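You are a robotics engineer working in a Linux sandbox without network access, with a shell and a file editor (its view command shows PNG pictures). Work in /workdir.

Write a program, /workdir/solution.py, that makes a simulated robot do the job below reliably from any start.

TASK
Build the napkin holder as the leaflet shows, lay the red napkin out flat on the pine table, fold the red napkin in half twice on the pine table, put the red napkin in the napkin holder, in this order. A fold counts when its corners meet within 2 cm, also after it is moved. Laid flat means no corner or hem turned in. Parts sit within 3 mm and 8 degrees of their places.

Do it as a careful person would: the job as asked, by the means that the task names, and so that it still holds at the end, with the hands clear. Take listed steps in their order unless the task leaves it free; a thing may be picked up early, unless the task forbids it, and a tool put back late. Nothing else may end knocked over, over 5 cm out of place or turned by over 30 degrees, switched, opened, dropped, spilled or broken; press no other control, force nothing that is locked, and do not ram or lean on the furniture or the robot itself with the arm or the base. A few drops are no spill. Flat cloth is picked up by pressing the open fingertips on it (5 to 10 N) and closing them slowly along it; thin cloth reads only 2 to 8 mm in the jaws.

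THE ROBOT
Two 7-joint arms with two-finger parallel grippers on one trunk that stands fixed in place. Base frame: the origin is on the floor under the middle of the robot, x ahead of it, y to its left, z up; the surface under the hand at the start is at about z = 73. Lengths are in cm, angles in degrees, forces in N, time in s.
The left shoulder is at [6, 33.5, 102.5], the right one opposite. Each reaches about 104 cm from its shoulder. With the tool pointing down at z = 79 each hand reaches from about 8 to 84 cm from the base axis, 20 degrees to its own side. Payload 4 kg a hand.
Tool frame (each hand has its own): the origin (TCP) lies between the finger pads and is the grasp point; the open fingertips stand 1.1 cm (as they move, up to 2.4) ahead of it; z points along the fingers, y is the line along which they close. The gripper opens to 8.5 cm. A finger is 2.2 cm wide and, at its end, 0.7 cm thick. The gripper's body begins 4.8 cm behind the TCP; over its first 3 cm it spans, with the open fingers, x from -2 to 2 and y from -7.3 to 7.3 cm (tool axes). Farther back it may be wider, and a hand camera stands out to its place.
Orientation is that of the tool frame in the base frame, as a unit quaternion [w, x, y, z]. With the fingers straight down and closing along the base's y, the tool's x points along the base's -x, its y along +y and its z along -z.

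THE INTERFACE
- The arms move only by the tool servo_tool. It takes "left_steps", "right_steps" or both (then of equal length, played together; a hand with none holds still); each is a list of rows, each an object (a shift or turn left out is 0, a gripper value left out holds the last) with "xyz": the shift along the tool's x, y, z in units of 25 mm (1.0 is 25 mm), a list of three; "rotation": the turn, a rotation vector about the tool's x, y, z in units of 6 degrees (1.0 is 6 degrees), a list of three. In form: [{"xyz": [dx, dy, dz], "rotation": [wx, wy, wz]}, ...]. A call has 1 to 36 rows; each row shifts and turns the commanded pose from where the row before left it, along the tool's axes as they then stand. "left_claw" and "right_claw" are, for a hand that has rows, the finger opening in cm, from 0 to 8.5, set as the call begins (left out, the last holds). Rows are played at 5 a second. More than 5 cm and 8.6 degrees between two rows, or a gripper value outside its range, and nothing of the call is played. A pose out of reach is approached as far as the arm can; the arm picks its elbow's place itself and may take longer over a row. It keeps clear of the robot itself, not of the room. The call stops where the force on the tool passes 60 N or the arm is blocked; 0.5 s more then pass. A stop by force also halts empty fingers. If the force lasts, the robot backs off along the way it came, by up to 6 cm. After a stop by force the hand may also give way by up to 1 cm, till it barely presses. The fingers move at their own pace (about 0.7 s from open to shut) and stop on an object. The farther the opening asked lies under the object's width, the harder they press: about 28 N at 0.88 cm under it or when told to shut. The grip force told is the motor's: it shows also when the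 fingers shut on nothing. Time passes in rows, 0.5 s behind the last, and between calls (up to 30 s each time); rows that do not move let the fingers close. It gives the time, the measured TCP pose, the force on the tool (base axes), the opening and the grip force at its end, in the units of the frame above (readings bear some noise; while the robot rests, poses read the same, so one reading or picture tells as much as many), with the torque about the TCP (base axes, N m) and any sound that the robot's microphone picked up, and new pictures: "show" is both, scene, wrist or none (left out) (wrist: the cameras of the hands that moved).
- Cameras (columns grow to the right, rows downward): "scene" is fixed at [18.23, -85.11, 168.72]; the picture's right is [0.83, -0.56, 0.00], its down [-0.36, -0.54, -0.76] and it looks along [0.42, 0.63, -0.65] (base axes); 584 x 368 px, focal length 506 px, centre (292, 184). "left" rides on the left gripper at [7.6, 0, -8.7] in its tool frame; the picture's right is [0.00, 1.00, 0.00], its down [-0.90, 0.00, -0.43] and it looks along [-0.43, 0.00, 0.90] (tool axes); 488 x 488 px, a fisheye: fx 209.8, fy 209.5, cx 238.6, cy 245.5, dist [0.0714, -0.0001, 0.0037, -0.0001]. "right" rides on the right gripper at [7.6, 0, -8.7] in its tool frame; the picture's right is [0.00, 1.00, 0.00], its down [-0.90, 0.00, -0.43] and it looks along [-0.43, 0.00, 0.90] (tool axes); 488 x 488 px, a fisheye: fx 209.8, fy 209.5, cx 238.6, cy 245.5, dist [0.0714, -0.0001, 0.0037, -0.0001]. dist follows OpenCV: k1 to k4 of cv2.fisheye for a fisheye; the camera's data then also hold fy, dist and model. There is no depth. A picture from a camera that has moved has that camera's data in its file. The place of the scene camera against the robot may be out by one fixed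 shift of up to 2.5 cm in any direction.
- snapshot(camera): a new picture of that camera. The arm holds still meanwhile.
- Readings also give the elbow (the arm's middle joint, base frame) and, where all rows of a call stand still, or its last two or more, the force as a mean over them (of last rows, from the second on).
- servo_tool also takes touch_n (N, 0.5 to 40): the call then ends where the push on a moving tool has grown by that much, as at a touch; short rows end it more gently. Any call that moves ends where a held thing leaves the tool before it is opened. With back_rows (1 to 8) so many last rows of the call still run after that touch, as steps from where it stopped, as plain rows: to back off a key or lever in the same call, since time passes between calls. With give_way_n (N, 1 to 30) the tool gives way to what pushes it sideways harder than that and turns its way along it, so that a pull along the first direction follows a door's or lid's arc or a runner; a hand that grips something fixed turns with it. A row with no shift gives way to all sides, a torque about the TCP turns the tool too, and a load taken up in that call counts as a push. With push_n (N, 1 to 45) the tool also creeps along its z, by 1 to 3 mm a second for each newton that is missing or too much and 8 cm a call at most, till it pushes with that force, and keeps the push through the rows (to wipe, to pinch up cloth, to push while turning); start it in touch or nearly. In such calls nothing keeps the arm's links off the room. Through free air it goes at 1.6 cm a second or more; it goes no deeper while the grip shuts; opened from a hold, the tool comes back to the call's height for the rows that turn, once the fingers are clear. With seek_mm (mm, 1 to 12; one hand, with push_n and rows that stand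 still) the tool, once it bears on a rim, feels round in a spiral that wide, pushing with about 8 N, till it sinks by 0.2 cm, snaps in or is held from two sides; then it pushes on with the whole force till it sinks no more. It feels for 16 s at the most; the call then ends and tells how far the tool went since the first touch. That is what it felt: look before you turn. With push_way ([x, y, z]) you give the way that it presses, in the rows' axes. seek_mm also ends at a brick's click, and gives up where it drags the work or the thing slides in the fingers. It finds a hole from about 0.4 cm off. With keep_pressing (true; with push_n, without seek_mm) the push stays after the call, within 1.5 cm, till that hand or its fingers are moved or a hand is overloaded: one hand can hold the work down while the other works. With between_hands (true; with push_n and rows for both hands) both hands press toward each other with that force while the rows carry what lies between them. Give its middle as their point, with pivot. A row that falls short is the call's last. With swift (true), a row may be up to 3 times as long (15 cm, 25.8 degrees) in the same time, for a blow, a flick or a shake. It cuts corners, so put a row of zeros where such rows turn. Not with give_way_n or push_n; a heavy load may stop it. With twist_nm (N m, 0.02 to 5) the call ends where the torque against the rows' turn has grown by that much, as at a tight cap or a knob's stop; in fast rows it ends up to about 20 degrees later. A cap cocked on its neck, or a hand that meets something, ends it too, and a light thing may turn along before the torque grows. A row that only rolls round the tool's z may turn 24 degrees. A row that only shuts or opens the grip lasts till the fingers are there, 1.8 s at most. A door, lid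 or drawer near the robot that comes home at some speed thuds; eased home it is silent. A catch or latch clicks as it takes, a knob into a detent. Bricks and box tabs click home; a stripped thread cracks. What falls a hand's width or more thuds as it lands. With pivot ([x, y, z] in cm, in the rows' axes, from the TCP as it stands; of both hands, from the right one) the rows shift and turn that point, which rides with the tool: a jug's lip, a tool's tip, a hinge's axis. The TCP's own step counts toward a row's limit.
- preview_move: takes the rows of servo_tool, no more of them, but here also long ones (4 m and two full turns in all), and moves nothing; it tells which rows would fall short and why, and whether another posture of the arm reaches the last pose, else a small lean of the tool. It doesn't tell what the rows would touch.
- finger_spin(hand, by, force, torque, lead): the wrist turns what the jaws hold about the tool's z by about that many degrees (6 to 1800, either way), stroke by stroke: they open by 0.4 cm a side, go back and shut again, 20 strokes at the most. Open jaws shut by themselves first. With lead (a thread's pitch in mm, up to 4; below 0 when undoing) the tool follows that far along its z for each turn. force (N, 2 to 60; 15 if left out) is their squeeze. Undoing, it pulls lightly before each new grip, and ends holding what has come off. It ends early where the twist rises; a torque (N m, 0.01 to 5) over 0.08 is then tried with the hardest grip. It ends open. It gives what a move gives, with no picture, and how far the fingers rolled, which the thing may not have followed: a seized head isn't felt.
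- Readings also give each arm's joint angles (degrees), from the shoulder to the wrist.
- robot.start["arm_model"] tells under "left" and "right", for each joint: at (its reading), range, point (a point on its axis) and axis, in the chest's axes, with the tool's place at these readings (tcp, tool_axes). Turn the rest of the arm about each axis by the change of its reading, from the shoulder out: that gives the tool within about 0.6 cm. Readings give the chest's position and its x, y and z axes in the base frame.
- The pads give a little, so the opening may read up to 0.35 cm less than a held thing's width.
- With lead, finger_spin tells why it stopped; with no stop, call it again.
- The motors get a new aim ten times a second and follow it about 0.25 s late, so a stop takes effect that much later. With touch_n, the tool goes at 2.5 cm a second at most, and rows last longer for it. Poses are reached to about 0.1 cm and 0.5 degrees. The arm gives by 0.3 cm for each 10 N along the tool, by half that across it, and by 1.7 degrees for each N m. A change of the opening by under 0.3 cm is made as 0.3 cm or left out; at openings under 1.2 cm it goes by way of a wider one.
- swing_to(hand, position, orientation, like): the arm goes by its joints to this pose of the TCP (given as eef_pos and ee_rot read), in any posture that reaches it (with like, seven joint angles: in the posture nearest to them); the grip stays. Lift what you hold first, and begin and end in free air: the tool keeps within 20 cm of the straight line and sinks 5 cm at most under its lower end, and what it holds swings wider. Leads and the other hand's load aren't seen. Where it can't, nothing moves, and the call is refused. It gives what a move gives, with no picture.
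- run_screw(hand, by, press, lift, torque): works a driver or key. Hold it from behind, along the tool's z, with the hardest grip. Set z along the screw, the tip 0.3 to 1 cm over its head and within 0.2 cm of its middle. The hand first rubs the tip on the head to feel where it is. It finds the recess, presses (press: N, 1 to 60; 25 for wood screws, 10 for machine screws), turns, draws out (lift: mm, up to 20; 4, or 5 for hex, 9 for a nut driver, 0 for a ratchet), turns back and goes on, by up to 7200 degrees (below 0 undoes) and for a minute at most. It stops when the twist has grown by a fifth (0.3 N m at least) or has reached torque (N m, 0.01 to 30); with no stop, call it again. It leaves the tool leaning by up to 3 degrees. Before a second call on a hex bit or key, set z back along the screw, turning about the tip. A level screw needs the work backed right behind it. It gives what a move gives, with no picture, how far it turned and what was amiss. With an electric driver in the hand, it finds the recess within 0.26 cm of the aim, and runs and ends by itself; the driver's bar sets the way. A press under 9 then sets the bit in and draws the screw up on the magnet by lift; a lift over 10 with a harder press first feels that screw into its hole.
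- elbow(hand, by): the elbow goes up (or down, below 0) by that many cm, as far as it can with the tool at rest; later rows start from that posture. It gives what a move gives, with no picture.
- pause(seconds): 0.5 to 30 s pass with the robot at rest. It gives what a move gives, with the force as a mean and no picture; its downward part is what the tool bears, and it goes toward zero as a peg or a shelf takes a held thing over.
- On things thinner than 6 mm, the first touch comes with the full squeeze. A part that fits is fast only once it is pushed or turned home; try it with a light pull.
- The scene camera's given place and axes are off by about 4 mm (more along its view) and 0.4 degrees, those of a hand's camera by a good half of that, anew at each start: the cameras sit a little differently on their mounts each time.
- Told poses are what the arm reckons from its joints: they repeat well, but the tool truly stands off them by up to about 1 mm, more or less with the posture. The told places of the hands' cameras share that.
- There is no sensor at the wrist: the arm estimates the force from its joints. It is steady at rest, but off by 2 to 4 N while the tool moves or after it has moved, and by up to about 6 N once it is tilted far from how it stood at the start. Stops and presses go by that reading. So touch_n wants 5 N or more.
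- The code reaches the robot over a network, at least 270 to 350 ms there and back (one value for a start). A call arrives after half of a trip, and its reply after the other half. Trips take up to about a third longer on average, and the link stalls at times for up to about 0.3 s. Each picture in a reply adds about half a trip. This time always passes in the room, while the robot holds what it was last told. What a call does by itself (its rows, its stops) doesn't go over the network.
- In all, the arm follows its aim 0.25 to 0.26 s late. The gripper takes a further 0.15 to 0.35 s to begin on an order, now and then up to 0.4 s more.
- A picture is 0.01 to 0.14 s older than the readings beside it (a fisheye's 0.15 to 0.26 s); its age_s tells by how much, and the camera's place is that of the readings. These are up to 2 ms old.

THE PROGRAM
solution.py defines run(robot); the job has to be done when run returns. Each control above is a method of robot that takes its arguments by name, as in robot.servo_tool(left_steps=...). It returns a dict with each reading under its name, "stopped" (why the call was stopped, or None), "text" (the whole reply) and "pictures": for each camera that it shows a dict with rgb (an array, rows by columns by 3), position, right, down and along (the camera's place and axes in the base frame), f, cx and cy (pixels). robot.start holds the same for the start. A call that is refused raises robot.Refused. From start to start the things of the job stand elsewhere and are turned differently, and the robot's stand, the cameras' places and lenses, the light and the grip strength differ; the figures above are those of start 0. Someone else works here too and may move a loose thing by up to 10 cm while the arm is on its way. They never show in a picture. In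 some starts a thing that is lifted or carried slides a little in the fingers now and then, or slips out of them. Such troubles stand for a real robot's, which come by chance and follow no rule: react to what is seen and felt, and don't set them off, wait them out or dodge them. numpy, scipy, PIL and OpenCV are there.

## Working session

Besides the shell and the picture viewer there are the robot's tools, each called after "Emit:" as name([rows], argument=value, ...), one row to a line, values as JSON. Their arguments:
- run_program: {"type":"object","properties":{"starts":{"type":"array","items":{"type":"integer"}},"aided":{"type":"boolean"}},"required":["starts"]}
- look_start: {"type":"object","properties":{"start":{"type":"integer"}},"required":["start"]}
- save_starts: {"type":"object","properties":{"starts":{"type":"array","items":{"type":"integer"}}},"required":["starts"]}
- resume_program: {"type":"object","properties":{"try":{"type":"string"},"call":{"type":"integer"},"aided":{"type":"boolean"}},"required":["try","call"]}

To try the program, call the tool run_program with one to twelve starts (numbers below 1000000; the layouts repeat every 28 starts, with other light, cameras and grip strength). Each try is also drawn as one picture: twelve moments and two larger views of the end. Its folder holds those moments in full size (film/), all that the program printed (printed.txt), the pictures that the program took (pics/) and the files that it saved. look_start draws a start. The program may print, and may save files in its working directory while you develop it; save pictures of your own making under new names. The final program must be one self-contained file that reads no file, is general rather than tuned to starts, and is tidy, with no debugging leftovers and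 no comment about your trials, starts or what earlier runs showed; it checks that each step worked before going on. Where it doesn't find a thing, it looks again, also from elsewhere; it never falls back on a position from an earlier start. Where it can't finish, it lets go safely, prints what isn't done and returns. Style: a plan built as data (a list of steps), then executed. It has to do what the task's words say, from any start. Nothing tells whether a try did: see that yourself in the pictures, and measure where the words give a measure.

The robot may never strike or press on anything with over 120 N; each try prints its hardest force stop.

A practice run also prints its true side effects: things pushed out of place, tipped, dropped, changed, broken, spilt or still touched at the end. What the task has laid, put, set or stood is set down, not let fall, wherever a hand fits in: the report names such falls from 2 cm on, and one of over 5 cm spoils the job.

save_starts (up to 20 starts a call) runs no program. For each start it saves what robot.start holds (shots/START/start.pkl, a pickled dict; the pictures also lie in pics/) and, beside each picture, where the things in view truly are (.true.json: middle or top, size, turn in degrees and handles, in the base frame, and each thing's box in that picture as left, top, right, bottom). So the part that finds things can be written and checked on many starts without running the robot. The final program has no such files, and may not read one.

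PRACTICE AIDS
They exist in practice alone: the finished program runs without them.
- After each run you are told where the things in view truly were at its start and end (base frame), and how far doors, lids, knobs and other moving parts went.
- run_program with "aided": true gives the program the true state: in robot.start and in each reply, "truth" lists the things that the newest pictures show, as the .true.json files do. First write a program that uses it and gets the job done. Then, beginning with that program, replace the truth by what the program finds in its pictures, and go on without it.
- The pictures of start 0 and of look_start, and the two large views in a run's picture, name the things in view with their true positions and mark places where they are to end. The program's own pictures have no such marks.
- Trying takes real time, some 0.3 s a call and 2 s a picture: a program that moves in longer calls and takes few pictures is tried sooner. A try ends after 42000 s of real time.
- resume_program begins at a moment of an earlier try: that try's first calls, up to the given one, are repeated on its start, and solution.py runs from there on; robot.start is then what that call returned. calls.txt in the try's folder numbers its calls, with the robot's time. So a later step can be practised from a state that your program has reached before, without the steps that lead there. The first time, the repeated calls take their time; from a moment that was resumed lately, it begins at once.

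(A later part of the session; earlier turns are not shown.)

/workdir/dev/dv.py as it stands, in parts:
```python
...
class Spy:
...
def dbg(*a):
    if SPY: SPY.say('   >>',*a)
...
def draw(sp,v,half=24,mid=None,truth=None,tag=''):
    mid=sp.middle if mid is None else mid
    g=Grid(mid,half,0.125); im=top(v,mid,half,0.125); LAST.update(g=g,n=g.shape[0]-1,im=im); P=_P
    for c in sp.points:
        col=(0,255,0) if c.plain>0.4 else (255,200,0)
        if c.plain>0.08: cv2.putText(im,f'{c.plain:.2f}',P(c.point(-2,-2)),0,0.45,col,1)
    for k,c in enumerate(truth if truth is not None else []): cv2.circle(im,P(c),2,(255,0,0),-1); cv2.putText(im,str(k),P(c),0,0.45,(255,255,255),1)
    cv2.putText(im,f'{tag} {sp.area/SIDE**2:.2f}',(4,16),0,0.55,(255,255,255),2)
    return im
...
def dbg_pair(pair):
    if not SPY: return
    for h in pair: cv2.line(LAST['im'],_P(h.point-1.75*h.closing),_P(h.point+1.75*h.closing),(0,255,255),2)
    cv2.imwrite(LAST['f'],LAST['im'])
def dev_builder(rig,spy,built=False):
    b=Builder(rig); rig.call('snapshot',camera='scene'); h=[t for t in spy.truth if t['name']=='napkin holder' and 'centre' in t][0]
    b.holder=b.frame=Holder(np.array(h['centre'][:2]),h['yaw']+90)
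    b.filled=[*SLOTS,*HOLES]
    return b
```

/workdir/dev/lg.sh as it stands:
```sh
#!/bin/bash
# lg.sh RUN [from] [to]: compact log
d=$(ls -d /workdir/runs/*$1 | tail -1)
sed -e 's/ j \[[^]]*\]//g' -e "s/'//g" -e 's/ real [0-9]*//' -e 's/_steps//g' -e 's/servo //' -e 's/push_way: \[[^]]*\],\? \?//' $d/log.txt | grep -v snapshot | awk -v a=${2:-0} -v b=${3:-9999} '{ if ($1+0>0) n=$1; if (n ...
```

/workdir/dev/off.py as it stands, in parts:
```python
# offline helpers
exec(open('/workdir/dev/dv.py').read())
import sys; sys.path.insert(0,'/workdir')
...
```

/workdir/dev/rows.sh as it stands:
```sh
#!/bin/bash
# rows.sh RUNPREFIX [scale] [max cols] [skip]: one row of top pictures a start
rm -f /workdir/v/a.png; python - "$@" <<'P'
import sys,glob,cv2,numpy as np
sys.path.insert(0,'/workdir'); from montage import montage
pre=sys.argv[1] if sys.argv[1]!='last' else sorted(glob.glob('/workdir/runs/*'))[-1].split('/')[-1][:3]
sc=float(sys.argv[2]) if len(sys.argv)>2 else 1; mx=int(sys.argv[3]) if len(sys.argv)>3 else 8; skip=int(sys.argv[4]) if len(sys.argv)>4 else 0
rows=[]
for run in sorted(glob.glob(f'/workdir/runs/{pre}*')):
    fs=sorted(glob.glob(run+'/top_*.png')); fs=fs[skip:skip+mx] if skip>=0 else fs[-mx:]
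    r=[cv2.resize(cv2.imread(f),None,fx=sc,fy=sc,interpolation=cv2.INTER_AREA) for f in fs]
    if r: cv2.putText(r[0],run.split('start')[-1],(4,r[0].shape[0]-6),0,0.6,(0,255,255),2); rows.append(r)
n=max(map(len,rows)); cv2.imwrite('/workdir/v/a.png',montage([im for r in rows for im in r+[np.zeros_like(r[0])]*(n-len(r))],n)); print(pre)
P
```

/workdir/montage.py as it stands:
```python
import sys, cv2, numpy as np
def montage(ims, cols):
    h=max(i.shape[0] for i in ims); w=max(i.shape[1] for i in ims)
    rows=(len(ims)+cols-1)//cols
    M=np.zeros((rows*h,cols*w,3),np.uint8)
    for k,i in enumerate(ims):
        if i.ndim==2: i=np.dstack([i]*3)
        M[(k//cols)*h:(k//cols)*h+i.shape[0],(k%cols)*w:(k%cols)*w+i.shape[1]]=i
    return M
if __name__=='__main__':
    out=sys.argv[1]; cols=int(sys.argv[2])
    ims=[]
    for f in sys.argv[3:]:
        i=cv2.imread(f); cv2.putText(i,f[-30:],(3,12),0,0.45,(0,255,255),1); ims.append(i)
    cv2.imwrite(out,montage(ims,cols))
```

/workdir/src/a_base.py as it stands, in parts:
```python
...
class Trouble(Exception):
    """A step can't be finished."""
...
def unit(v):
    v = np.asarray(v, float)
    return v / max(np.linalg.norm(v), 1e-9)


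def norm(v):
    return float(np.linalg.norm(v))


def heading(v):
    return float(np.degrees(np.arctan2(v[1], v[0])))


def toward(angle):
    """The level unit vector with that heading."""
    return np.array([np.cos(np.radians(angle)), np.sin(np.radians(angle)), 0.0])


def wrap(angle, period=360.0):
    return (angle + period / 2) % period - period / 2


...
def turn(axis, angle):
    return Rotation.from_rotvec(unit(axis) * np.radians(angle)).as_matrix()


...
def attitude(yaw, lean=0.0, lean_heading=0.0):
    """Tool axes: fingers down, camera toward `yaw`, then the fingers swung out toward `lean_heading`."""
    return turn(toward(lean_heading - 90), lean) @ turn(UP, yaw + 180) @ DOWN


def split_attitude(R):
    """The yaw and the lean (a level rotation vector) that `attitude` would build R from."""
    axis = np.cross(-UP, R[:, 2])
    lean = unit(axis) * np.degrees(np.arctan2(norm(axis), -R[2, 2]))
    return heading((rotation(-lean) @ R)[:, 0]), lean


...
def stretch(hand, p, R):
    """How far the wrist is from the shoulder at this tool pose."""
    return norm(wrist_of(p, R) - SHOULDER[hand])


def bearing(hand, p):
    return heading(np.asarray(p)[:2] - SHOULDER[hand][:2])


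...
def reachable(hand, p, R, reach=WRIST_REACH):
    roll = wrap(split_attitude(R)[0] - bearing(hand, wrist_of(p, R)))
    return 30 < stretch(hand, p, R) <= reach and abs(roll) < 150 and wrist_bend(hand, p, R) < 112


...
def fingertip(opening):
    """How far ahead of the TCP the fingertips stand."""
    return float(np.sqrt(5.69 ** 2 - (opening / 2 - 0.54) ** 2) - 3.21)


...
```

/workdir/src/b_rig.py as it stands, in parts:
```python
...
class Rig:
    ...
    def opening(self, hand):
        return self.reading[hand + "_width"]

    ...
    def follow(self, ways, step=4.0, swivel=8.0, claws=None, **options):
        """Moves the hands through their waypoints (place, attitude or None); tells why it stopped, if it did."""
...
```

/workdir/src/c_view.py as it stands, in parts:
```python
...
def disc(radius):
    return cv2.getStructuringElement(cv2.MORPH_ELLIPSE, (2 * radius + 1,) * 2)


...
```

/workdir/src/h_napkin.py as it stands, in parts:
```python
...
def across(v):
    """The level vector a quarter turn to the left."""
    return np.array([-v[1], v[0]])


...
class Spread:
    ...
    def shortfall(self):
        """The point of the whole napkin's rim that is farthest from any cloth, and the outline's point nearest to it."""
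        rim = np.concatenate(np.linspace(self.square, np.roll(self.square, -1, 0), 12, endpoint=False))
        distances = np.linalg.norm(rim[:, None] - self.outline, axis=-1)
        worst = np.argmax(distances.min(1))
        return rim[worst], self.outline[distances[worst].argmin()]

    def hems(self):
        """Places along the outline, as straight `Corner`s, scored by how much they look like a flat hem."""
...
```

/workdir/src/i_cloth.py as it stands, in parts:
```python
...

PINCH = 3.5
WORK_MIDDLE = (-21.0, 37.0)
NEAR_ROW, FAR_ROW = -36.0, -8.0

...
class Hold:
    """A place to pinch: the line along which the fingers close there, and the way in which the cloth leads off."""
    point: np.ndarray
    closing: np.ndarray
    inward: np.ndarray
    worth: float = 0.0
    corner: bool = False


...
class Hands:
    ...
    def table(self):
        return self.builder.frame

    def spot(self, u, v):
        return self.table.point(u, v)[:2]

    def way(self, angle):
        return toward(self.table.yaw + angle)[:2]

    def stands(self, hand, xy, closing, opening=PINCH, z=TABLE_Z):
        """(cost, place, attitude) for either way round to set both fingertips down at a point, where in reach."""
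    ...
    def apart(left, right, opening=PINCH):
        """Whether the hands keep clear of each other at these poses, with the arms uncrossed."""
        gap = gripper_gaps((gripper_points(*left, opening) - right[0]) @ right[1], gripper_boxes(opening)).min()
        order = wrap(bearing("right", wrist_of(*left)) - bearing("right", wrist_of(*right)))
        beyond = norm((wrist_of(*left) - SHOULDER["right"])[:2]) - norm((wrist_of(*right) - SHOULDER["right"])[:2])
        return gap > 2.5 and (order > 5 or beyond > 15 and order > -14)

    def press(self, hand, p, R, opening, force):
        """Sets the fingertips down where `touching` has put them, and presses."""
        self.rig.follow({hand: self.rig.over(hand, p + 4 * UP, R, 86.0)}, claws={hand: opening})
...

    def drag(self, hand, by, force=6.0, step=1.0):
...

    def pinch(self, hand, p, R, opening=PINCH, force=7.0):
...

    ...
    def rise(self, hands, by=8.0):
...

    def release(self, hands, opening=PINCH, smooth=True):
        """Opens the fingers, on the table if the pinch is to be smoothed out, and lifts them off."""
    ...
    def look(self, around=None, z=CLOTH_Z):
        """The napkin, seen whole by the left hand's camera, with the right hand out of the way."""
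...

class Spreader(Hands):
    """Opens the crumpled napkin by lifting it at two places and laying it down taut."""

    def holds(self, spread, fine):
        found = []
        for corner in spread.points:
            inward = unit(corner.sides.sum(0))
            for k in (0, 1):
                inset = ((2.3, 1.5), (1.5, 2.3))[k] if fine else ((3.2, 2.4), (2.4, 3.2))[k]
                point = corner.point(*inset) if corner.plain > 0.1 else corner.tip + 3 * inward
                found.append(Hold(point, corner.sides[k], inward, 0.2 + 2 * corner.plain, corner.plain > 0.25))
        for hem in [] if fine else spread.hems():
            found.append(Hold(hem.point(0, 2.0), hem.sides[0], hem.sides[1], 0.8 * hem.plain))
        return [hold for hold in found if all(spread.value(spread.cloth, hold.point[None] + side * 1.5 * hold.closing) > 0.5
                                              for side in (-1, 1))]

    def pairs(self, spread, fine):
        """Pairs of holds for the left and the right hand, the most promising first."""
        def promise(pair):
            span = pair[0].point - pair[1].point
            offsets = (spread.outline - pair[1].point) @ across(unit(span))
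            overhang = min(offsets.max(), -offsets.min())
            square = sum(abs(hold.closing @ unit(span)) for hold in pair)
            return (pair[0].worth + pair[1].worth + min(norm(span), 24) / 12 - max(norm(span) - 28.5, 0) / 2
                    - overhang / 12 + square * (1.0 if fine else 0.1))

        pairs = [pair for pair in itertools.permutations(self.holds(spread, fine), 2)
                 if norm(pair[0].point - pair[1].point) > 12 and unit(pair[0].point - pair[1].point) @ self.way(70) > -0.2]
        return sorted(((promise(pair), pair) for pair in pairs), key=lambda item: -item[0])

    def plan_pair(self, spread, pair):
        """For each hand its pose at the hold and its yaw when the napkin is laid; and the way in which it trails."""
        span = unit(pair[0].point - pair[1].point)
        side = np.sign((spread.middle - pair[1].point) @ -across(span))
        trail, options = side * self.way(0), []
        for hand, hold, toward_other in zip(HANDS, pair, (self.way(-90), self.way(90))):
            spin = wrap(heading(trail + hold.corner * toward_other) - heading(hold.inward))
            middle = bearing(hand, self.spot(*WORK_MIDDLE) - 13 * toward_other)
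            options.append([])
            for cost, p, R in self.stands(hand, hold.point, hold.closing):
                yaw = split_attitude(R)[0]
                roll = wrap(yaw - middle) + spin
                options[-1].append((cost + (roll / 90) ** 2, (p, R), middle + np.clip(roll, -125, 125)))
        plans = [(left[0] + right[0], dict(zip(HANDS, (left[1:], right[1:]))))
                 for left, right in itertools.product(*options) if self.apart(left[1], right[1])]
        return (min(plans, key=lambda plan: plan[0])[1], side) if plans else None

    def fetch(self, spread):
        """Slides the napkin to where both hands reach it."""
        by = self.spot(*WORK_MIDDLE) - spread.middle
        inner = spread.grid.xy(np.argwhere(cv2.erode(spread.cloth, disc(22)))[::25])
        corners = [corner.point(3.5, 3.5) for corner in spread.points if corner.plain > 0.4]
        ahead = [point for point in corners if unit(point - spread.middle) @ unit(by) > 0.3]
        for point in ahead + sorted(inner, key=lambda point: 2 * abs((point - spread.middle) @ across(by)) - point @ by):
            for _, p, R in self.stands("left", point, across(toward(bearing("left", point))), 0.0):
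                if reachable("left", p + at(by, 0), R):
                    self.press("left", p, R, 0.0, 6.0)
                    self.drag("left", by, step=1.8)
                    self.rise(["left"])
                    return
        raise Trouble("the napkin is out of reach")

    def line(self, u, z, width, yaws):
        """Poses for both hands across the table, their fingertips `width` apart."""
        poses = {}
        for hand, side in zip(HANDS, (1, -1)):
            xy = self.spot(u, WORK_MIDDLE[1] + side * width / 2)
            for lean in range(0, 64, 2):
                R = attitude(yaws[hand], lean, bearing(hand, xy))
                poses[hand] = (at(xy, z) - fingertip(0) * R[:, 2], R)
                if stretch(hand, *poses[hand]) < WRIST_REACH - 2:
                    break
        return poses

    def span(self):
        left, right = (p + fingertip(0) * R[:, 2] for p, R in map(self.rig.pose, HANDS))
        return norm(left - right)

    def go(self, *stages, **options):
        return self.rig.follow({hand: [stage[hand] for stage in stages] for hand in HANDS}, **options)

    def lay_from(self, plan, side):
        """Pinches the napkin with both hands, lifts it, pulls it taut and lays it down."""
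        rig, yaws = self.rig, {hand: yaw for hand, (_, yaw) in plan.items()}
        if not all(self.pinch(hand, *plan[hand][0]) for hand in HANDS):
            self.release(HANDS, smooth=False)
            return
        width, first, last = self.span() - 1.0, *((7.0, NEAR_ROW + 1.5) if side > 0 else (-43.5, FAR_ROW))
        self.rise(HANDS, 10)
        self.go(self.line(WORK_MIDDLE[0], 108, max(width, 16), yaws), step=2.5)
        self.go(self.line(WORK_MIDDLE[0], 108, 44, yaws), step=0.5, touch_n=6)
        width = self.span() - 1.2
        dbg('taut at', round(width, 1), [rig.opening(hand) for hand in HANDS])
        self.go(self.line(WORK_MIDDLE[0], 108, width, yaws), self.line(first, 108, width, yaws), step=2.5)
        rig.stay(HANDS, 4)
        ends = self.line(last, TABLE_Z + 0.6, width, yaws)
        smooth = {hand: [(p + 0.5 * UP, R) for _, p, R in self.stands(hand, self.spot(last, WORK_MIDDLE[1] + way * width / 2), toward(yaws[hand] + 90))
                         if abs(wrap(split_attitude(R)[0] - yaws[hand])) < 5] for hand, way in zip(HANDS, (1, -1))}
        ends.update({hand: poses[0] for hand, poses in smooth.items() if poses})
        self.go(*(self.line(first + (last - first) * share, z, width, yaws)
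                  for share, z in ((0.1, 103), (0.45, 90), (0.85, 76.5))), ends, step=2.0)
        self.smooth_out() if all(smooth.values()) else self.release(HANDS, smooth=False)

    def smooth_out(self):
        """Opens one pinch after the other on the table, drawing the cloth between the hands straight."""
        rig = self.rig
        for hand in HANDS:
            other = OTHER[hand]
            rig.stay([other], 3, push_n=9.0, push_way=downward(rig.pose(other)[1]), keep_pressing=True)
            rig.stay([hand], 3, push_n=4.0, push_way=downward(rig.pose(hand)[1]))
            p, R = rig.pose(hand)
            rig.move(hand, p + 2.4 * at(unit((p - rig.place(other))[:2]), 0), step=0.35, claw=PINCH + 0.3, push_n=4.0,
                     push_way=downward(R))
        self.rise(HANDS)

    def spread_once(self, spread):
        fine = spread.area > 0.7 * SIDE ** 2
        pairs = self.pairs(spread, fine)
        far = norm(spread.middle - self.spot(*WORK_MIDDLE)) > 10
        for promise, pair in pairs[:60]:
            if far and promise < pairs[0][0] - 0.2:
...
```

View /workdir/v/a.png

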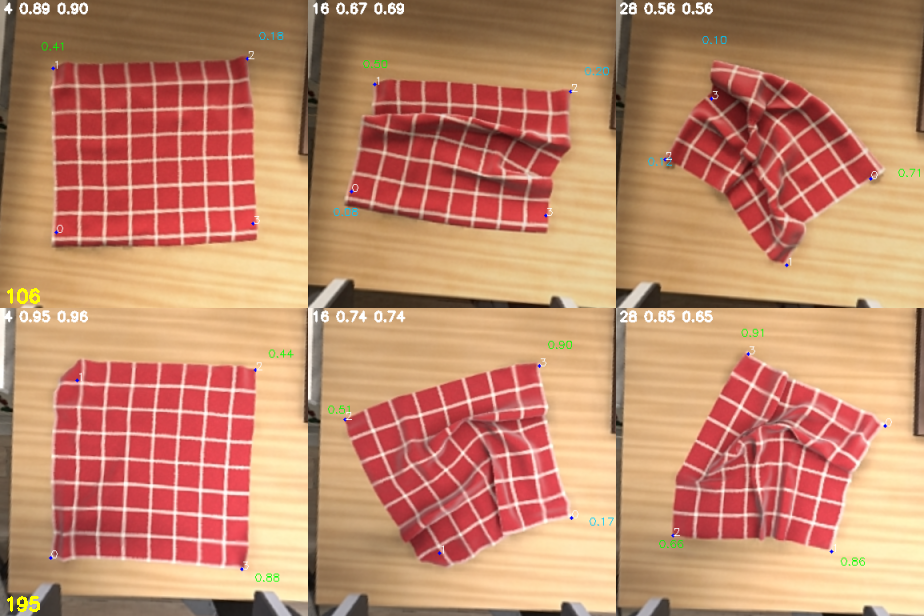

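```bash
cd /workdir; cp src/i_cloth.py dev/i_cloth_v1.py; python - <<'P'
s=open('src/i_cloth.py').read()
i=s.index('class Spreader')
s=s[:i]+'''class Spreader(Hands):
    """Opens the crumpled napkin by lifting it at two places and drawing it, taut, over the table's front edge."""

    def holds(self, spread):
        found, inset = [], BITE - NIP / 2
        for corner in spread.points:
            inward = unit(corner.sides.sum(0))
            if corner.plain > 0.25:
                found += [Hold(corner.tip + inset * a + 0.5 * b, a, 0.4 + 2 * corner.plain, corner.tip)
                          for a, b in (corner.sides, corner.sides[::-1])]
            else:
                found.append(Hold(corner.tip + (inset + corner.gap) * inward, inward, 0.2 + 2 * corner.plain, corner.tip))
        return found + [Hold(hem.point(0, inset), hem.sides[1], 0.8 * hem.plain, hem.tip) for hem in spread.hems()]

    def pairs(self, spread):
        """Pairs of holds for the left and the right hand, the most promising first."""
        def promise(pair):
            span = pair[0].edge - pair[1].edge
            offsets = (spread.outline - pair[1].edge) @ across(unit(span))
            overhang = min(offsets.max(), -offsets.min())
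            remote = abs((fault - pair[1].edge) @ across(unit(span))) if spread.area > 0.85 * SIDE ** 2 else 0
            return (pair[0].worth + pair[1].worth + min(norm(span), 29) / 12 - max(norm(span) - 32, 0) / 2
                    - overhang / 8 + remote / 15)

        fault = spread.shortfall()[0]
        pairs = [pair for pair in itertools.permutations(self.holds(spread), 2)
                 if norm(pair[0].point - pair[1].point) > 12 and unit(pair[0].point - pair[1].point) @ self.way(70) > -0.2]
        return sorted(((promise(pair), pair) for pair in pairs), key=lambda item: -item[0])

    def plan_pair(self, pair):
        """The cost, and for each hand its pose at the hold and its yaw when the napkin is laid."""
        spin, options = wrap(self.table.yaw + 90 - heading(pair[0].edge - pair[1].edge)), []
        for hand, hold, side in zip(HANDS, pair, (90, -90)):
            middle = bearing(hand, self.spot(*WORK_MIDDLE) + 15 * self.way(side))
            options.append([])
            for cost, p, R in self.stands(hand, hold.point, hold.closing, NIP):
                roll = wrap(split_attitude(R)[0] - middle) + spin
                options[-1].append((cost + (roll / 90) ** 2, (p, R), middle + np.clip(roll, -115, 115)))
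        plans = [(left[0] + right[0], dict(zip(HANDS, (left[1:], right[1:]))))
                 for left, right in itertools.product(*options) if self.apart(left[1], right[1])]
        return min(plans, key=lambda plan: plan[0], default=None)

    def fetch(self, spread):
        """Slides the napkin to where both hands reach it."""
        by = self.spot(*WORK_MIDDLE) - spread.middle
        inner = spread.grid.xy(np.argwhere(cv2.erode(spread.cloth, disc(22)))[::25])
        corners = [corner.point(3.5, 3.5) for corner in spread.points if corner.plain > 0.4]
        ahead = [point for point in corners if unit(point - spread.middle) @ unit(by) > 0.3]
        for point in ahead + sorted(inner, key=lambda point: 2 * abs((point - spread.middle) @ across(by)) - point @ by):
            for _, p, R in self.stands("left", point, across(toward(bearing("left", point))), 0.0):
                if reachable("left", p + at(by, 0), R):
                    self.press("left", p, R, 0.0, 6.0)
                    self.drag("left", by, step=1.8)
                    self.rise(["left"])
                    return
        raise Trouble("the napkin is out of reach")

    def line(self, u, z, width, yaws, v=WORK_MIDDLE[1]):
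        """Poses for both hands across the table, their fingertips `width` apart."""
        poses = {}
        for hand, side in zip(HANDS, (1, -1)):
            xy = self.spot(u, v + side * width / 2)
            for lean in range(0, 64, 2):
                R = turn((0, 1, 0), np.clip(2 * (30 - xy[0]), 0, 25)) @ attitude(yaws[hand], lean, bearing(hand, xy))
                poses[hand] = (at(xy, z) - fingertip(0) * R[:, 2], R)
                if stretch(hand, *poses[hand]) < WRIST_REACH - 2:
                    break
        return poses

    def span(self):
        left, right = (p + fingertip(0) * R[:, 2] for p, R in map(self.rig.pose, HANDS))
        return norm(left - right)

    def go(self, *stages, **options):
        return self.rig.follow({hand: [stage[hand] for stage in stages] for hand in HANDS}, **options)

    def lay_from(self, plan):
        """Pinches the napkin with both hands, lifts it, pulls it taut and lays it down."""
        rig, yaws = self.rig, {hand: yaw for hand, (_, yaw) in plan.items()}
        held = all(self.pinch(hand, *plan[hand][0], NIP, NIP_FORCE) for hand in HANDS)
        dbg('nip', [rig.opening(hand) for hand in HANDS], [round(norm(split_attitude(plan[hand][0][1])[1])) for hand in HANDS], [round(y) for y in yaws.values()])
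        if not held:
            self.release(HANDS, smooth=False)
            return
        width = self.span() - 1.0
        self.rise(HANDS, 10)
        self.go(self.line(WORK_MIDDLE[0], 108, max(width, 16), yaws), step=2.5)
        full = SIDE - 0.2 - sum(0.5 * abs(np.sin(np.radians(yaw - self.table.yaw))) for yaw in yaws.values())
        if self.go(self.line(WORK_MIDDLE[0], 108, max(full, width), yaws), step=0.3, touch_n=5):
            full = self.span() - 0.8
        dbg('taut at', round(full, 1), [rig.opening(hand) for hand in HANDS])
        dbg_scene('hang')
        self.go(*(self.line(u, z, full, yaws) for u, z in ((WORK_MIDDLE[0], 108), (-45, 107), (-45, 86))), step=2.5)
        dbg_scene('low')
        self.go(*(self.line(u, z, full, yaws) for u, z in ((-36, 80), (FAR_ROW - 5, 76), (FAR_ROW, TABLE_Z + 0.7))), step=2.0)
        dbg('laid', [rig.opening(hand) for hand in HANDS])
        self.release(HANDS, 2.0, smooth=False)

    def spread_once(self, spread):
        pairs = self.pairs(spread)
        far = norm(spread.middle - self.spot(*WORK_MIDDLE)) > 14
        plans = []
        for promise, pair in pairs[:80]:
            if promise < pairs[0][0] - 0.2 and (far or plans):
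                break
            if plan := self.plan_pair(pair):
                plans.append((plan[0] / 20 - promise, plan[1], pair))
        if not plans:
            return self.fetch(spread)
        _, plan, pair = min(plans, key=lambda plan: plan[0])
        dbg_pair(pair)
        self.lay_from(plan)
'''
s=s.replace('''    """A place to pinch: the line along which the fingers close there, and the way in which the cloth leads off."""
    point: np.ndarray
    closing: np.ndarray
    inward: np.ndarray
    worth: float = 0.0
    corner: bool = False
''','''    """Where the fingers stand, and the line along which they close, to nip a point of the napkin's edge."""
    point: np.ndarray
    closing: np.ndarray
    worth: float
    edge: np.ndarray
''').replace('PINCH = 3.5\n','PINCH = 3.5\nNIP, BITE, NIP_FORCE = 3.0, 1.7, 8.0\n').replace('NEAR_ROW, FAR_ROW = -36.0, -8.0','FAR_ROW = -6.0')
open('src/i_cloth.py','w').write(s)
s=open('dev/dv.py').read()
s+='''def dbg_scene(tag):
    if not SPY or not SPY.truth: return
    r=SPY.snapshot(camera='scene'); c=SPY.corners(); o=[]
    for h in HANDS:
        w,x,y,z=r[h+'_ee_rot']; R=Rotation.from_quat([x,y,z,w]).as_matrix(); l=(c-r[h+'_eef_pos'])@R-(0,0,2.45); k=np.linalg.norm(l,axis=1).argmin(); o+=[int(k),np.round(l[k],1).tolist()]
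    dbg(tag,SPY.n,*o,'z',c[:,2].tolist())
'''
s=s.replace("cv2.putText(im,f'{tag} {sp.area/SIDE**2:.2f}',","a,b=sp.shortfall(); cv2.putText(im,f'{tag} {sp.area/SIDE**2:.2f} s{norm(a-b):.1f}',")
open('dev/dv.py','w').write(s)
P
cat > solution.py <<'P'
exec(open('/workdir/dev/off.py').read())
import os
V=int(os.getcwd().split('start')[-1])//28
BITE,NIP,NIP_FORCE=[(1.0,3,7),(1.7,3,7),(2.35,3.5,7),(1.0,3,13),(1.7,3,13),(2.35,3.5,13)][V%6]
def run(robot):
    global SPY
    SPY=spy=Spy(robot); rig=Rig(spy); b=dev_builder(rig,spy)
    rig.follow({'left':[PARK['left']],'right':[([50,-15,99],attitude(15,15,15))]})
    s=Spreader(rig,b)
    sp=s.look(s.spot(8,34)); s.fetch(sp); sp=s.look()
    for k in range(5):
        s.spread_once(sp); sp=s.look()
P
```

```text
(no output)
```

Emit:
run_program(starts=[13,33,76,110,119,156], aided=true)

```text
start 13: the program ran to its end; ended at 118 s after 62 calls; force stops 0; side effects: none; picture: runs/031_start13/film.png
truly, at the start (base frame, cm): napkin holder middle [68.1, 1.0, 75.0], turned -86.0 degrees; long picket fence middle [82.3, -20.7, 76.3], turned -86.0 degrees; long picket fence middle [77.1, -21.1, 76.3], turned -86.0 degrees; long picket fence middle [74.5, -25.5, 76.3], turned 94.0 degrees; turned green tree middle [65.5, -20.2, 77.4], turned -90.0 degrees; turned green tree middle [67.0, -34.7, 76.2], turned 32.0 degrees; turned green tree middle [49.7, -24.0, 76.2], turned 84.0 degrees; turned green tree middle [55.5, -24.8, 77.4], turned -120.0 degrees; red napkin middle [73.9, 31.5, 74.4], its own corners [[77.2, 34.8, 73.1], [81.8, 27.8, 73.8], [73.1, 17.2, 73.2], [64.8, 41.3, 73.1]], 36% lying open; pine table top [66.6, -20.4, 73.0], turned -86.0 degrees; napkin holder top [68.1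, 1.0, 75.8], turned -86.0 degrees; brown project board middle [68.7, -7.2, 73.6], turned -86.0 degrees
truly, at the end (base frame, cm): napkin holder middle [68.1, 1.0, 75.0], turned -86.0 degrees; long picket fence middle [82.3, -20.7, 76.3], turned -86.0 degrees; long picket fence middle [77.1, -21.1, 76.3], turned -86.0 degrees; long picket fence middle [74.5, -25.5, 76.3], turned 94.0 degrees; turned green tree middle [65.5, -20.2, 77.4], turned -90.0 degrees; turned green tree middle [67.0, -34.7, 76.2], turned 32.0 degrees; turned green tree middle [49.7, -24.0, 76.2], turned 84.0 degrees; turned green tree middle [55.5, -24.8, 77.4], turned -120.0 degrees; red napkin middle [55.7, 36.9, 73.6], its own corners [[66.3, 42.7, 73.1], [75.6, 32.7, 73.1], [48.4, 17.7, 73.2], [36.7, 46.5, 73.1]], 76% lying open; pine table top [66.6, -20.4, 73.0], turned -86.0 degrees; napkin holder top [68.1, 1.0, 75.8], turned -86.0 degrees; brown project board middle [68.7, -7.2, 73.6], turned -86.0 degrees

start 33: the program ran to its end; ended at 137 s after 72 calls; force stops 0; side effects: none; picture: runs/031_start33/film.png
truly, at the start (base frame, cm): napkin holder middle [62.9, -7.4, 75.0], turned -91.0 degrees; long picket fence middle [70.8, -43.3, 73.6], turned -159.0 degrees; long picket fence middle [57.2, -39.8, 76.0], turned 121.0 degrees; long picket fence middle [64.6, -30.3, 76.3], turned -91.0 degrees; turned green tree middle [74.4, -28.5, 77.4], turned 94.0 degrees; turned green tree middle [56.7, -26.8, 77.4], turned -174.0 degrees; turned green tree middle [45.0, -20.8, 76.2], turned -70.0 degrees; turned green tree middle [40.8, -32.4, 74.3], turned 117.0 degrees; red napkin middle [70.7, 29.2, 74.7], its own corners [[73.6, 33.2, 73.0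], [77.6, 27.4, 75.1], [71.3, 16.2, 73.1], [62.1, 37.6, 73.8]], 32% lying open; pine table top [59.4, -28.7, 73.0], turned -91.0 degrees; napkin holder top [62.9, -7.4, 75.8], turned -91.0 degrees; brown project board middle [62.8, -15.7, 73.6], turned -91.0 degrees
truly, at the end (base frame, cm): napkin holder middle [62.9, -7.4, 75.0], turned -91.0 degrees; long picket fence middle [70.8, -43.3, 73.6], turned -159.0 degrees; long picket fence middle [57.2, -39.8, 76.0], turned 121.0 degrees; long picket fence middle [64.6, -30.3, 76.3], turned -91.0 degrees; turned green tree middle [74.4, -28.5, 77.4], turned 94.0 degrees; turned green tree middle [56.7, -26.8, 77.4], turned -174.0 degrees; turned green tree middle [45.0, -20.8, 76.2], turned -70.0 degrees; turned green tree middle [40.8, -32.4, 74.3], turned 117.0 degrees; red napkin middle [54.8, 32.1, 73.8], its own corners [[61.7, 36.9, 73.1], [74.8, 31.0, 73.1], [49.8, 12.3, 73.1], [35.2, 40.0, 73.3]], 72% lying open; pine table top [59.4, -28.7, 73.0], turned -91.0 degrees; napkin holder top [62.9, -7.4, 75.8], turned -91.0 degrees; brown project board middle [62.8, -15.7, 73.6], turned -91.0 degrees

start 76: the program crashed; ended at 55 s after 26 calls; force stops 0; side effects: napkin is still touched; picture: runs/031_start76/film.png
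truly, at the start (base frame, cm): napkin holder middle [70.7, -9.8, 75.0], turned -85.0 degrees; long picket fence middle [86.6, -38.8, 76.3], turned 105.0 degrees; long picket fence middle [67.6, -37.8, 76.3], turned -160.0 degrees; long picket fence middle [76.3, -38.6, 76.3], turned 77.0 degrees; turned green tree middle [71.8, -29.2, 77.4], turned 150.0 degrees; turned green tree middle [70.3, -46.4, 76.2], turned 39.0 degrees; turned green tree middle [58.2, -28.2, 77.4], turned -66.0 degrees; turned green tree middle [55.6, -37.8, 76.2], turned 157.0 degrees; red napkin middle [76.3, 32.7, 74.6], its own corners [[79.4, 35.7, 73.1], [82.3, 28.3, 73.9], [74.1, 24.1, 73.1], [70.4, 44.3, 73.1]], 32% lying open; pine table top [69.5, -31.3, 73.0], turned -85.0 degrees; napkin holder top [70.7, -9.8, 75.8], turned -85.0 degrees; brown project board middle [71.5, -18.1, 73.6], turned -85.0 degrees
truly, at the end (base frame, cm): napkin holder middle [70.7, -9.8, 75.0], turned -85.0 degrees; long picket fence middle [86.6, -38.8, 76.3], turned 105.0 degrees; long picket fence middle [67.6, -37.8, 76.3], turned -160.0 degrees; long picket fence middle [76.3, -38.6, 76.3], turned 77.0 degrees; turned green tree middle [71.8, -29.2, 77.4], turned 150.0 degrees; turned green tree middle [70.3, -46.4, 76.2], turned 39.0 degrees; turned green tree middle [58.2, -28.2, 77.4], turned -66.0 degrees; turned green tree middle [55.6, -37.8, 76.2], turned 157.0 degrees; red napkin middle [44.8, 24.9, 95.9], its own corners [[41.1, 39.6, 80.7], [45.8, 37.8, 107.9], [47.3, 14.3, 107.0], [46.5, 10.6, 80.8]], 11% lying open; pine table top [69.5, -31.3, 73.0], turned -85.0 degrees; napkin holder top [70.7, -9.8, 75.8], turned -85.0 degrees
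Traceback (most recent call last):
  File "solution.py", line 12, in run
    s.spread_once(sp); sp=s.look()
    ~~~~~~~~~~~~~^^^^
  File "/workdir/src/i_cloth.py", line 239, in spread_once
    self.lay_from(plan)
    ~~~~~~~~~~~~~^^^^^^
  File "/workdir/src/i_cloth.py", line 219, in lay_from
    dbg_scene('hang')
    ~~~~~~~~~^^^^^^^^
  File "<string>", line 74, in dbg_scene
KeyError: 'left_ee_rot'

start 110: the program ran to its end; ended at 127 s after 62 calls; force stops 0; side effects: none; picture: runs/031_start110/film.png
truly, at the start (base frame, cm): napkin holder middle [65.0, -3.8, 75.0], turned -90.0 degrees; long picket fence middle [70.1, -39.1, 75.7], turned -67.0 degrees; long picket fence middle [72.2, -26.6, 76.3], turned -90.0 degrees; long picket fence middle [67.0, -26.6, 76.3], turned -90.0 degrees; turned green tree middle [61.9, -41.6, 74.3], turned 1.0 degrees; turned green tree middle [58.5, -29.8, 77.4], turned 117.0 degrees; turned green tree middle [52.7, -24.8, 77.4], turned -2.0 degrees; turned green tree middle [44.1, -28.3, 76.2], turned 159.0 degrees; red napkin middle [69.8, 32.1, 74.9], its own corners [[73.8, 34.3, 73.1], [74.3, 23.9, 76.5], [67.7, 21.4, 73.1], [61.7, 42.5, 73.2]], 35% lying open; pine table top [61.8, -25.0, 73.0], turned -90.0 degrees; napkin holder top [65.0, -3.8, 75.8], turned -90.0 degrees; brown project board middle [65.0, -12.1, 73.6], turned -90.0 degrees; green t-shirt middle [74.5, -62.0, 76.3], its own corners (two of the hem, then the upper outer ends) [[67.9, -62.6, 73.1], [72.8, -62.1, 73.1], [77.8, -71.9, 73.1], [69.1, -54.7, 73.1]], the middle of its top edge [82.3, -63.3, 73.2], 19% lying open; napkin holder leaflet middle [91.5, -12.2, 86.3], turned -90.0 degrees
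truly, at the end (base frame, cm): napkin holder middle [65.0, -3.8, 75.0], turned -90.0 degrees; long picket fence middle [70.1, -39.1, 75.7], turned -67.0 degrees; long picket fence middle [72.2, -26.6, 76.3], turned -90.0 degrees; long picket fence middle [67.0, -26.6, 76.3], turned -90.0 degrees; turned green tree middle [61.9, -41.6, 74.3], turned 1.0 degrees; turned green tree middle [58.5, -29.8, 77.4], turned 117.0 degrees; turned green tree middle [52.7, -24.8, 77.4], turned -2.0 degrees; turned green tree middle [44.1, -28.3, 76.2], turned 159.0 degrees; red napkin middle [55.1, 34.6, 73.8], its own corners [[67.2, 39.3, 73.0], [73.8, 31.6, 73.1], [48.6, 16.7, 73.1], [37.5, 45.0, 73.2]], 67% lying open; pine table top [61.8, -25.0, 73.0], turned -90.0 degrees; napkin holder top [65.0, -3.8, 75.8], turned -90.0 degrees; brown project board middle [65.0, -12.1, 73.6], turned -90.0 degrees

start 119: the program crashed; ended at 54 s after 26 calls; force stops 0; side effects: napkin is still touched; picture: runs/031_start119/film.png
truly, at the start (base frame, cm): napkin holder middle [65.4, -14.5, 75.0], turned -97.0 degrees; long picket fence middle [58.1, -49.6, 73.6], turned 20.0 degrees; long picket fence middle [67.6, -40.7, 76.3], turned 112.0 degrees; long picket fence middle [74.4, -41.9, 76.3], turned 63.0 degrees; turned green tree middle [61.0, -34.4, 77.4], turned -56.0 degrees; turned green tree middle [59.7, -40.2, 77.4], turned -69.0 degrees; turned green tree middle [54.5, -34.1, 77.4], turned -164.0 degrees; turned green tree middle [47.8, -22.8, 76.2], turned -117.0 degrees; red napkin middle [76.7, 23.4, 74.6], its own corners [[79.9, 24.8, 73.1], [81.3, 17.2, 73.1], [73.6, 13.2, 73.1], [72.3, 35.4, 73.1]], 31% lying open; pine table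 top [60.5, -33.8, 73.0], turned -96.0 degrees; napkin holder top [65.4, -14.5, 75.8], turned -97.0 degrees; brown project board middle [64.5, -22.7, 73.6], turned -97.0 degrees; napkin holder leaflet middle [90.6, -27.5, 86.3], turned -97.0 degrees
truly, at the end (base frame, cm): napkin holder middle [65.4, -14.5, 75.0], turned -97.0 degrees; long picket fence middle [58.1, -49.6, 73.6], turned 20.0 degrees; long picket fence middle [67.6, -40.7, 76.3], turned 112.0 degrees; long picket fence middle [74.4, -41.9, 76.3], turned 63.0 degrees; turned green tree middle [61.0, -34.4, 77.4], turned -56.0 degrees; turned green tree middle [59.7, -40.2, 77.4], turned -69.0 degrees; turned green tree middle [54.5, -34.1, 77.4], turned -164.0 degrees; turned green tree middle [47.8, -22.8, 76.2], turned -117.0 degrees; red napkin middle [47.6, 25.4, 94.1], its own corners [[50.6, 41.4, 80.3], [49.7, 37.2, 108.0], [47.7, 9.9, 107.1], [46.9, 12.1, 77.3]], 9% lying open; pine table top [60.5, -33.8, 73.0], turned -96.0 degrees; napkin holder top [65.4, -14.5, 75.8], turned -97.0 degrees
Traceback (most recent call last):
  File "solution.py", line 12, in run
    s.spread_once(sp); sp=s.look()
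    ~~~~~~~~~~~~~^^^^
  File "/workdir/src/i_cloth.py", line 239, in spread_once
    self.lay_from(plan)
    ~~~~~~~~~~~~~^^^^^^
  File "/workdir/src/i_cloth.py", line 219, in lay_from
    dbg_scene('hang')
    ~~~~~~~~~^^^^^^^^
  File "<string>", line 74, in dbg_scene
KeyError: 'left_ee_rot'

start 156: the program crashed; ended at 61 s after 26 calls; force stops 0; side effects: napkin is still touched; picture: runs/031_start156/film.png
truly, at the start (base frame, cm): napkin holder middle [66.6, 1.3, 75.0], turned -89.0 degrees; long picket fence middle [77.0, -26.6, 76.3], turned -31.0 degrees; long picket fence middle [73.6, -33.0, 75.1], turned 177.0 degrees; long picket fence middle [65.3, -24.2, 76.3], turned -149.0 degrees; turned green tree middle [77.3, -16.3, 77.4], turned -168.0 degrees; turned green tree middle [61.9, -30.7, 76.2], turned -18.0 degrees; turned green tree middle [46.9, -13.2, 76.2], turned 78.0 degrees; turned green tree middle [55.5, -25.6, 77.4], turned -89.0 degrees; red napkin middle [70.4, 36.3, 74.7], its own corners [[74.1, 39.3, 73.1], [79.2, 33.1, 73.1], [69.5, 28.7, 73.1], [64.9, 47.7, 73.1]], 32% lying open; pine table top [63.8, -20.0, 73.0], turned -89.0 degrees; napkin holder top [66.6, 1.3, 75.8], turned -89.0 degrees; brown project board middle [66.8, -7.0, 73.6], turned -89.0 degrees
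truly, at the end (base frame, cm): napkin holder middle [66.6, 1.3, 75.0], turned -89.0 degrees; long picket fence middle [77.0, -26.6, 76.3], turned -31.0 degrees; long picket fence middle [73.6, -33.0, 75.1], turned 177.0 degrees; long picket fence middle [65.3, -24.2, 76.3], turned -149.0 degrees; turned green tree middle [77.3, -16.3, 77.4], turned -168.0 degrees; turned green tree middle [61.9, -30.7, 76.2], turned -18.0 degrees; turned green tree middle [46.9, -13.2, 76.2], turned 78.0 degrees; turned green tree middle [55.5, -25.6, 77.4], turned -89.0 degrees; red napkin middle [43.4, 39.7, 95.4], its own corners [[42.8, 55.9, 81.0], [45.2, 52.8, 108.0], [45.2, 23.3, 108.1], [45.0, 25.7, 79.4]], 11% lying open; pine table top [63.8, -20.0, 73.0], turned -89.0 degrees; napkin holder top [66.6, 1.3, 75.8], turned -89.0 degrees
Traceback (most recent call last):
  File "solution.py", line 12, in run
    s.spread_once(sp); sp=s.look()
    ~~~~~~~~~~~~~^^^^
  File "/workdir/src/i_cloth.py", line 239, in spread_once
    self.lay_from(plan)
    ~~~~~~~~~~~~~^^^^^^
  File "/workdir/src/i_cloth.py", line 219, in lay_from
    dbg_scene('hang')
    ~~~~~~~~~^^^^^^^^
  File "<string>", line 74, in dbg_scene
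KeyError: 'left_ee_rot'
```

```bash
cd /workdir; dev/rows.sh last 0.6 7 1; for s in 13 33 76 110 119 156; do echo == $s $((s/28)); dev/lg.sh 031_start$s | grep -e '>>' -e stopped | grep -v -e look -e low | sed 's/.*stopped in row/STOP/; s/; the comm.*//' | tr -d ' >' | tr '\n' ' ' | sed 's/nip/\nnip/g'; echo; done
```

```text
031
== 13 0

nip[0.0,8.53][0,0][-1,89] 
nip[0.0,3.54][0,0][0,89] 
nip[0.0,3.54][0,0][-11,8] 
nip[0.0,3.54][0,0][-7,6] 
nip[0.0,3.54][0,0][-1,90] 
== 33 1

nip[0.0,8.51][0,0][-7,96] 
nip[0.0,3.53][0,0][-5,94] 
nip[0.0,3.53][0,0][-14,2] 
nip[0.0,3.53][0,0][-11,0] 
nip[0.0,3.53][0,0][-11,1] 
== 76 2

nip[0.15,0.2][0,0][-1,112] STOP5(righthand):theforceonthetoolchangedbyasmuchaswasasked;the|l[45.41,37.85,110.45]w0.15g39.6F[0.4,-1.5, tautat24.6[0.15,0.2] 
== 110 3

nip[0.0,8.5][0,0][82,91] 
nip[0.0,3.46][0,0][81,91] 
nip[0.0,3.46][0,0][85,91] 
nip[0.0,3.46][0,0][84,90] 
nip[0.0,3.46][0,0][-25,8] 
== 119 4

nip[0.15,0.12][15,0][-12,91] STOP5(lefthand):theforceonthetoolchangedbyasmuchaswasasked;thec|l[50.52,36.96,110.45]w0.15g43.0F[0.7,-3.9, tautat23.9[0.15,0.12] 
== 156 5

nip[0.16,0.16][0,0][-3,87] STOP6(righthand):theforceonthetoolchangedbyasmuchaswasasked;the|l[44.71,52.81,110.47]w0.16g43.1F[0.3,-1.4,-0 tautat29.1[0.16,0.16] 
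```

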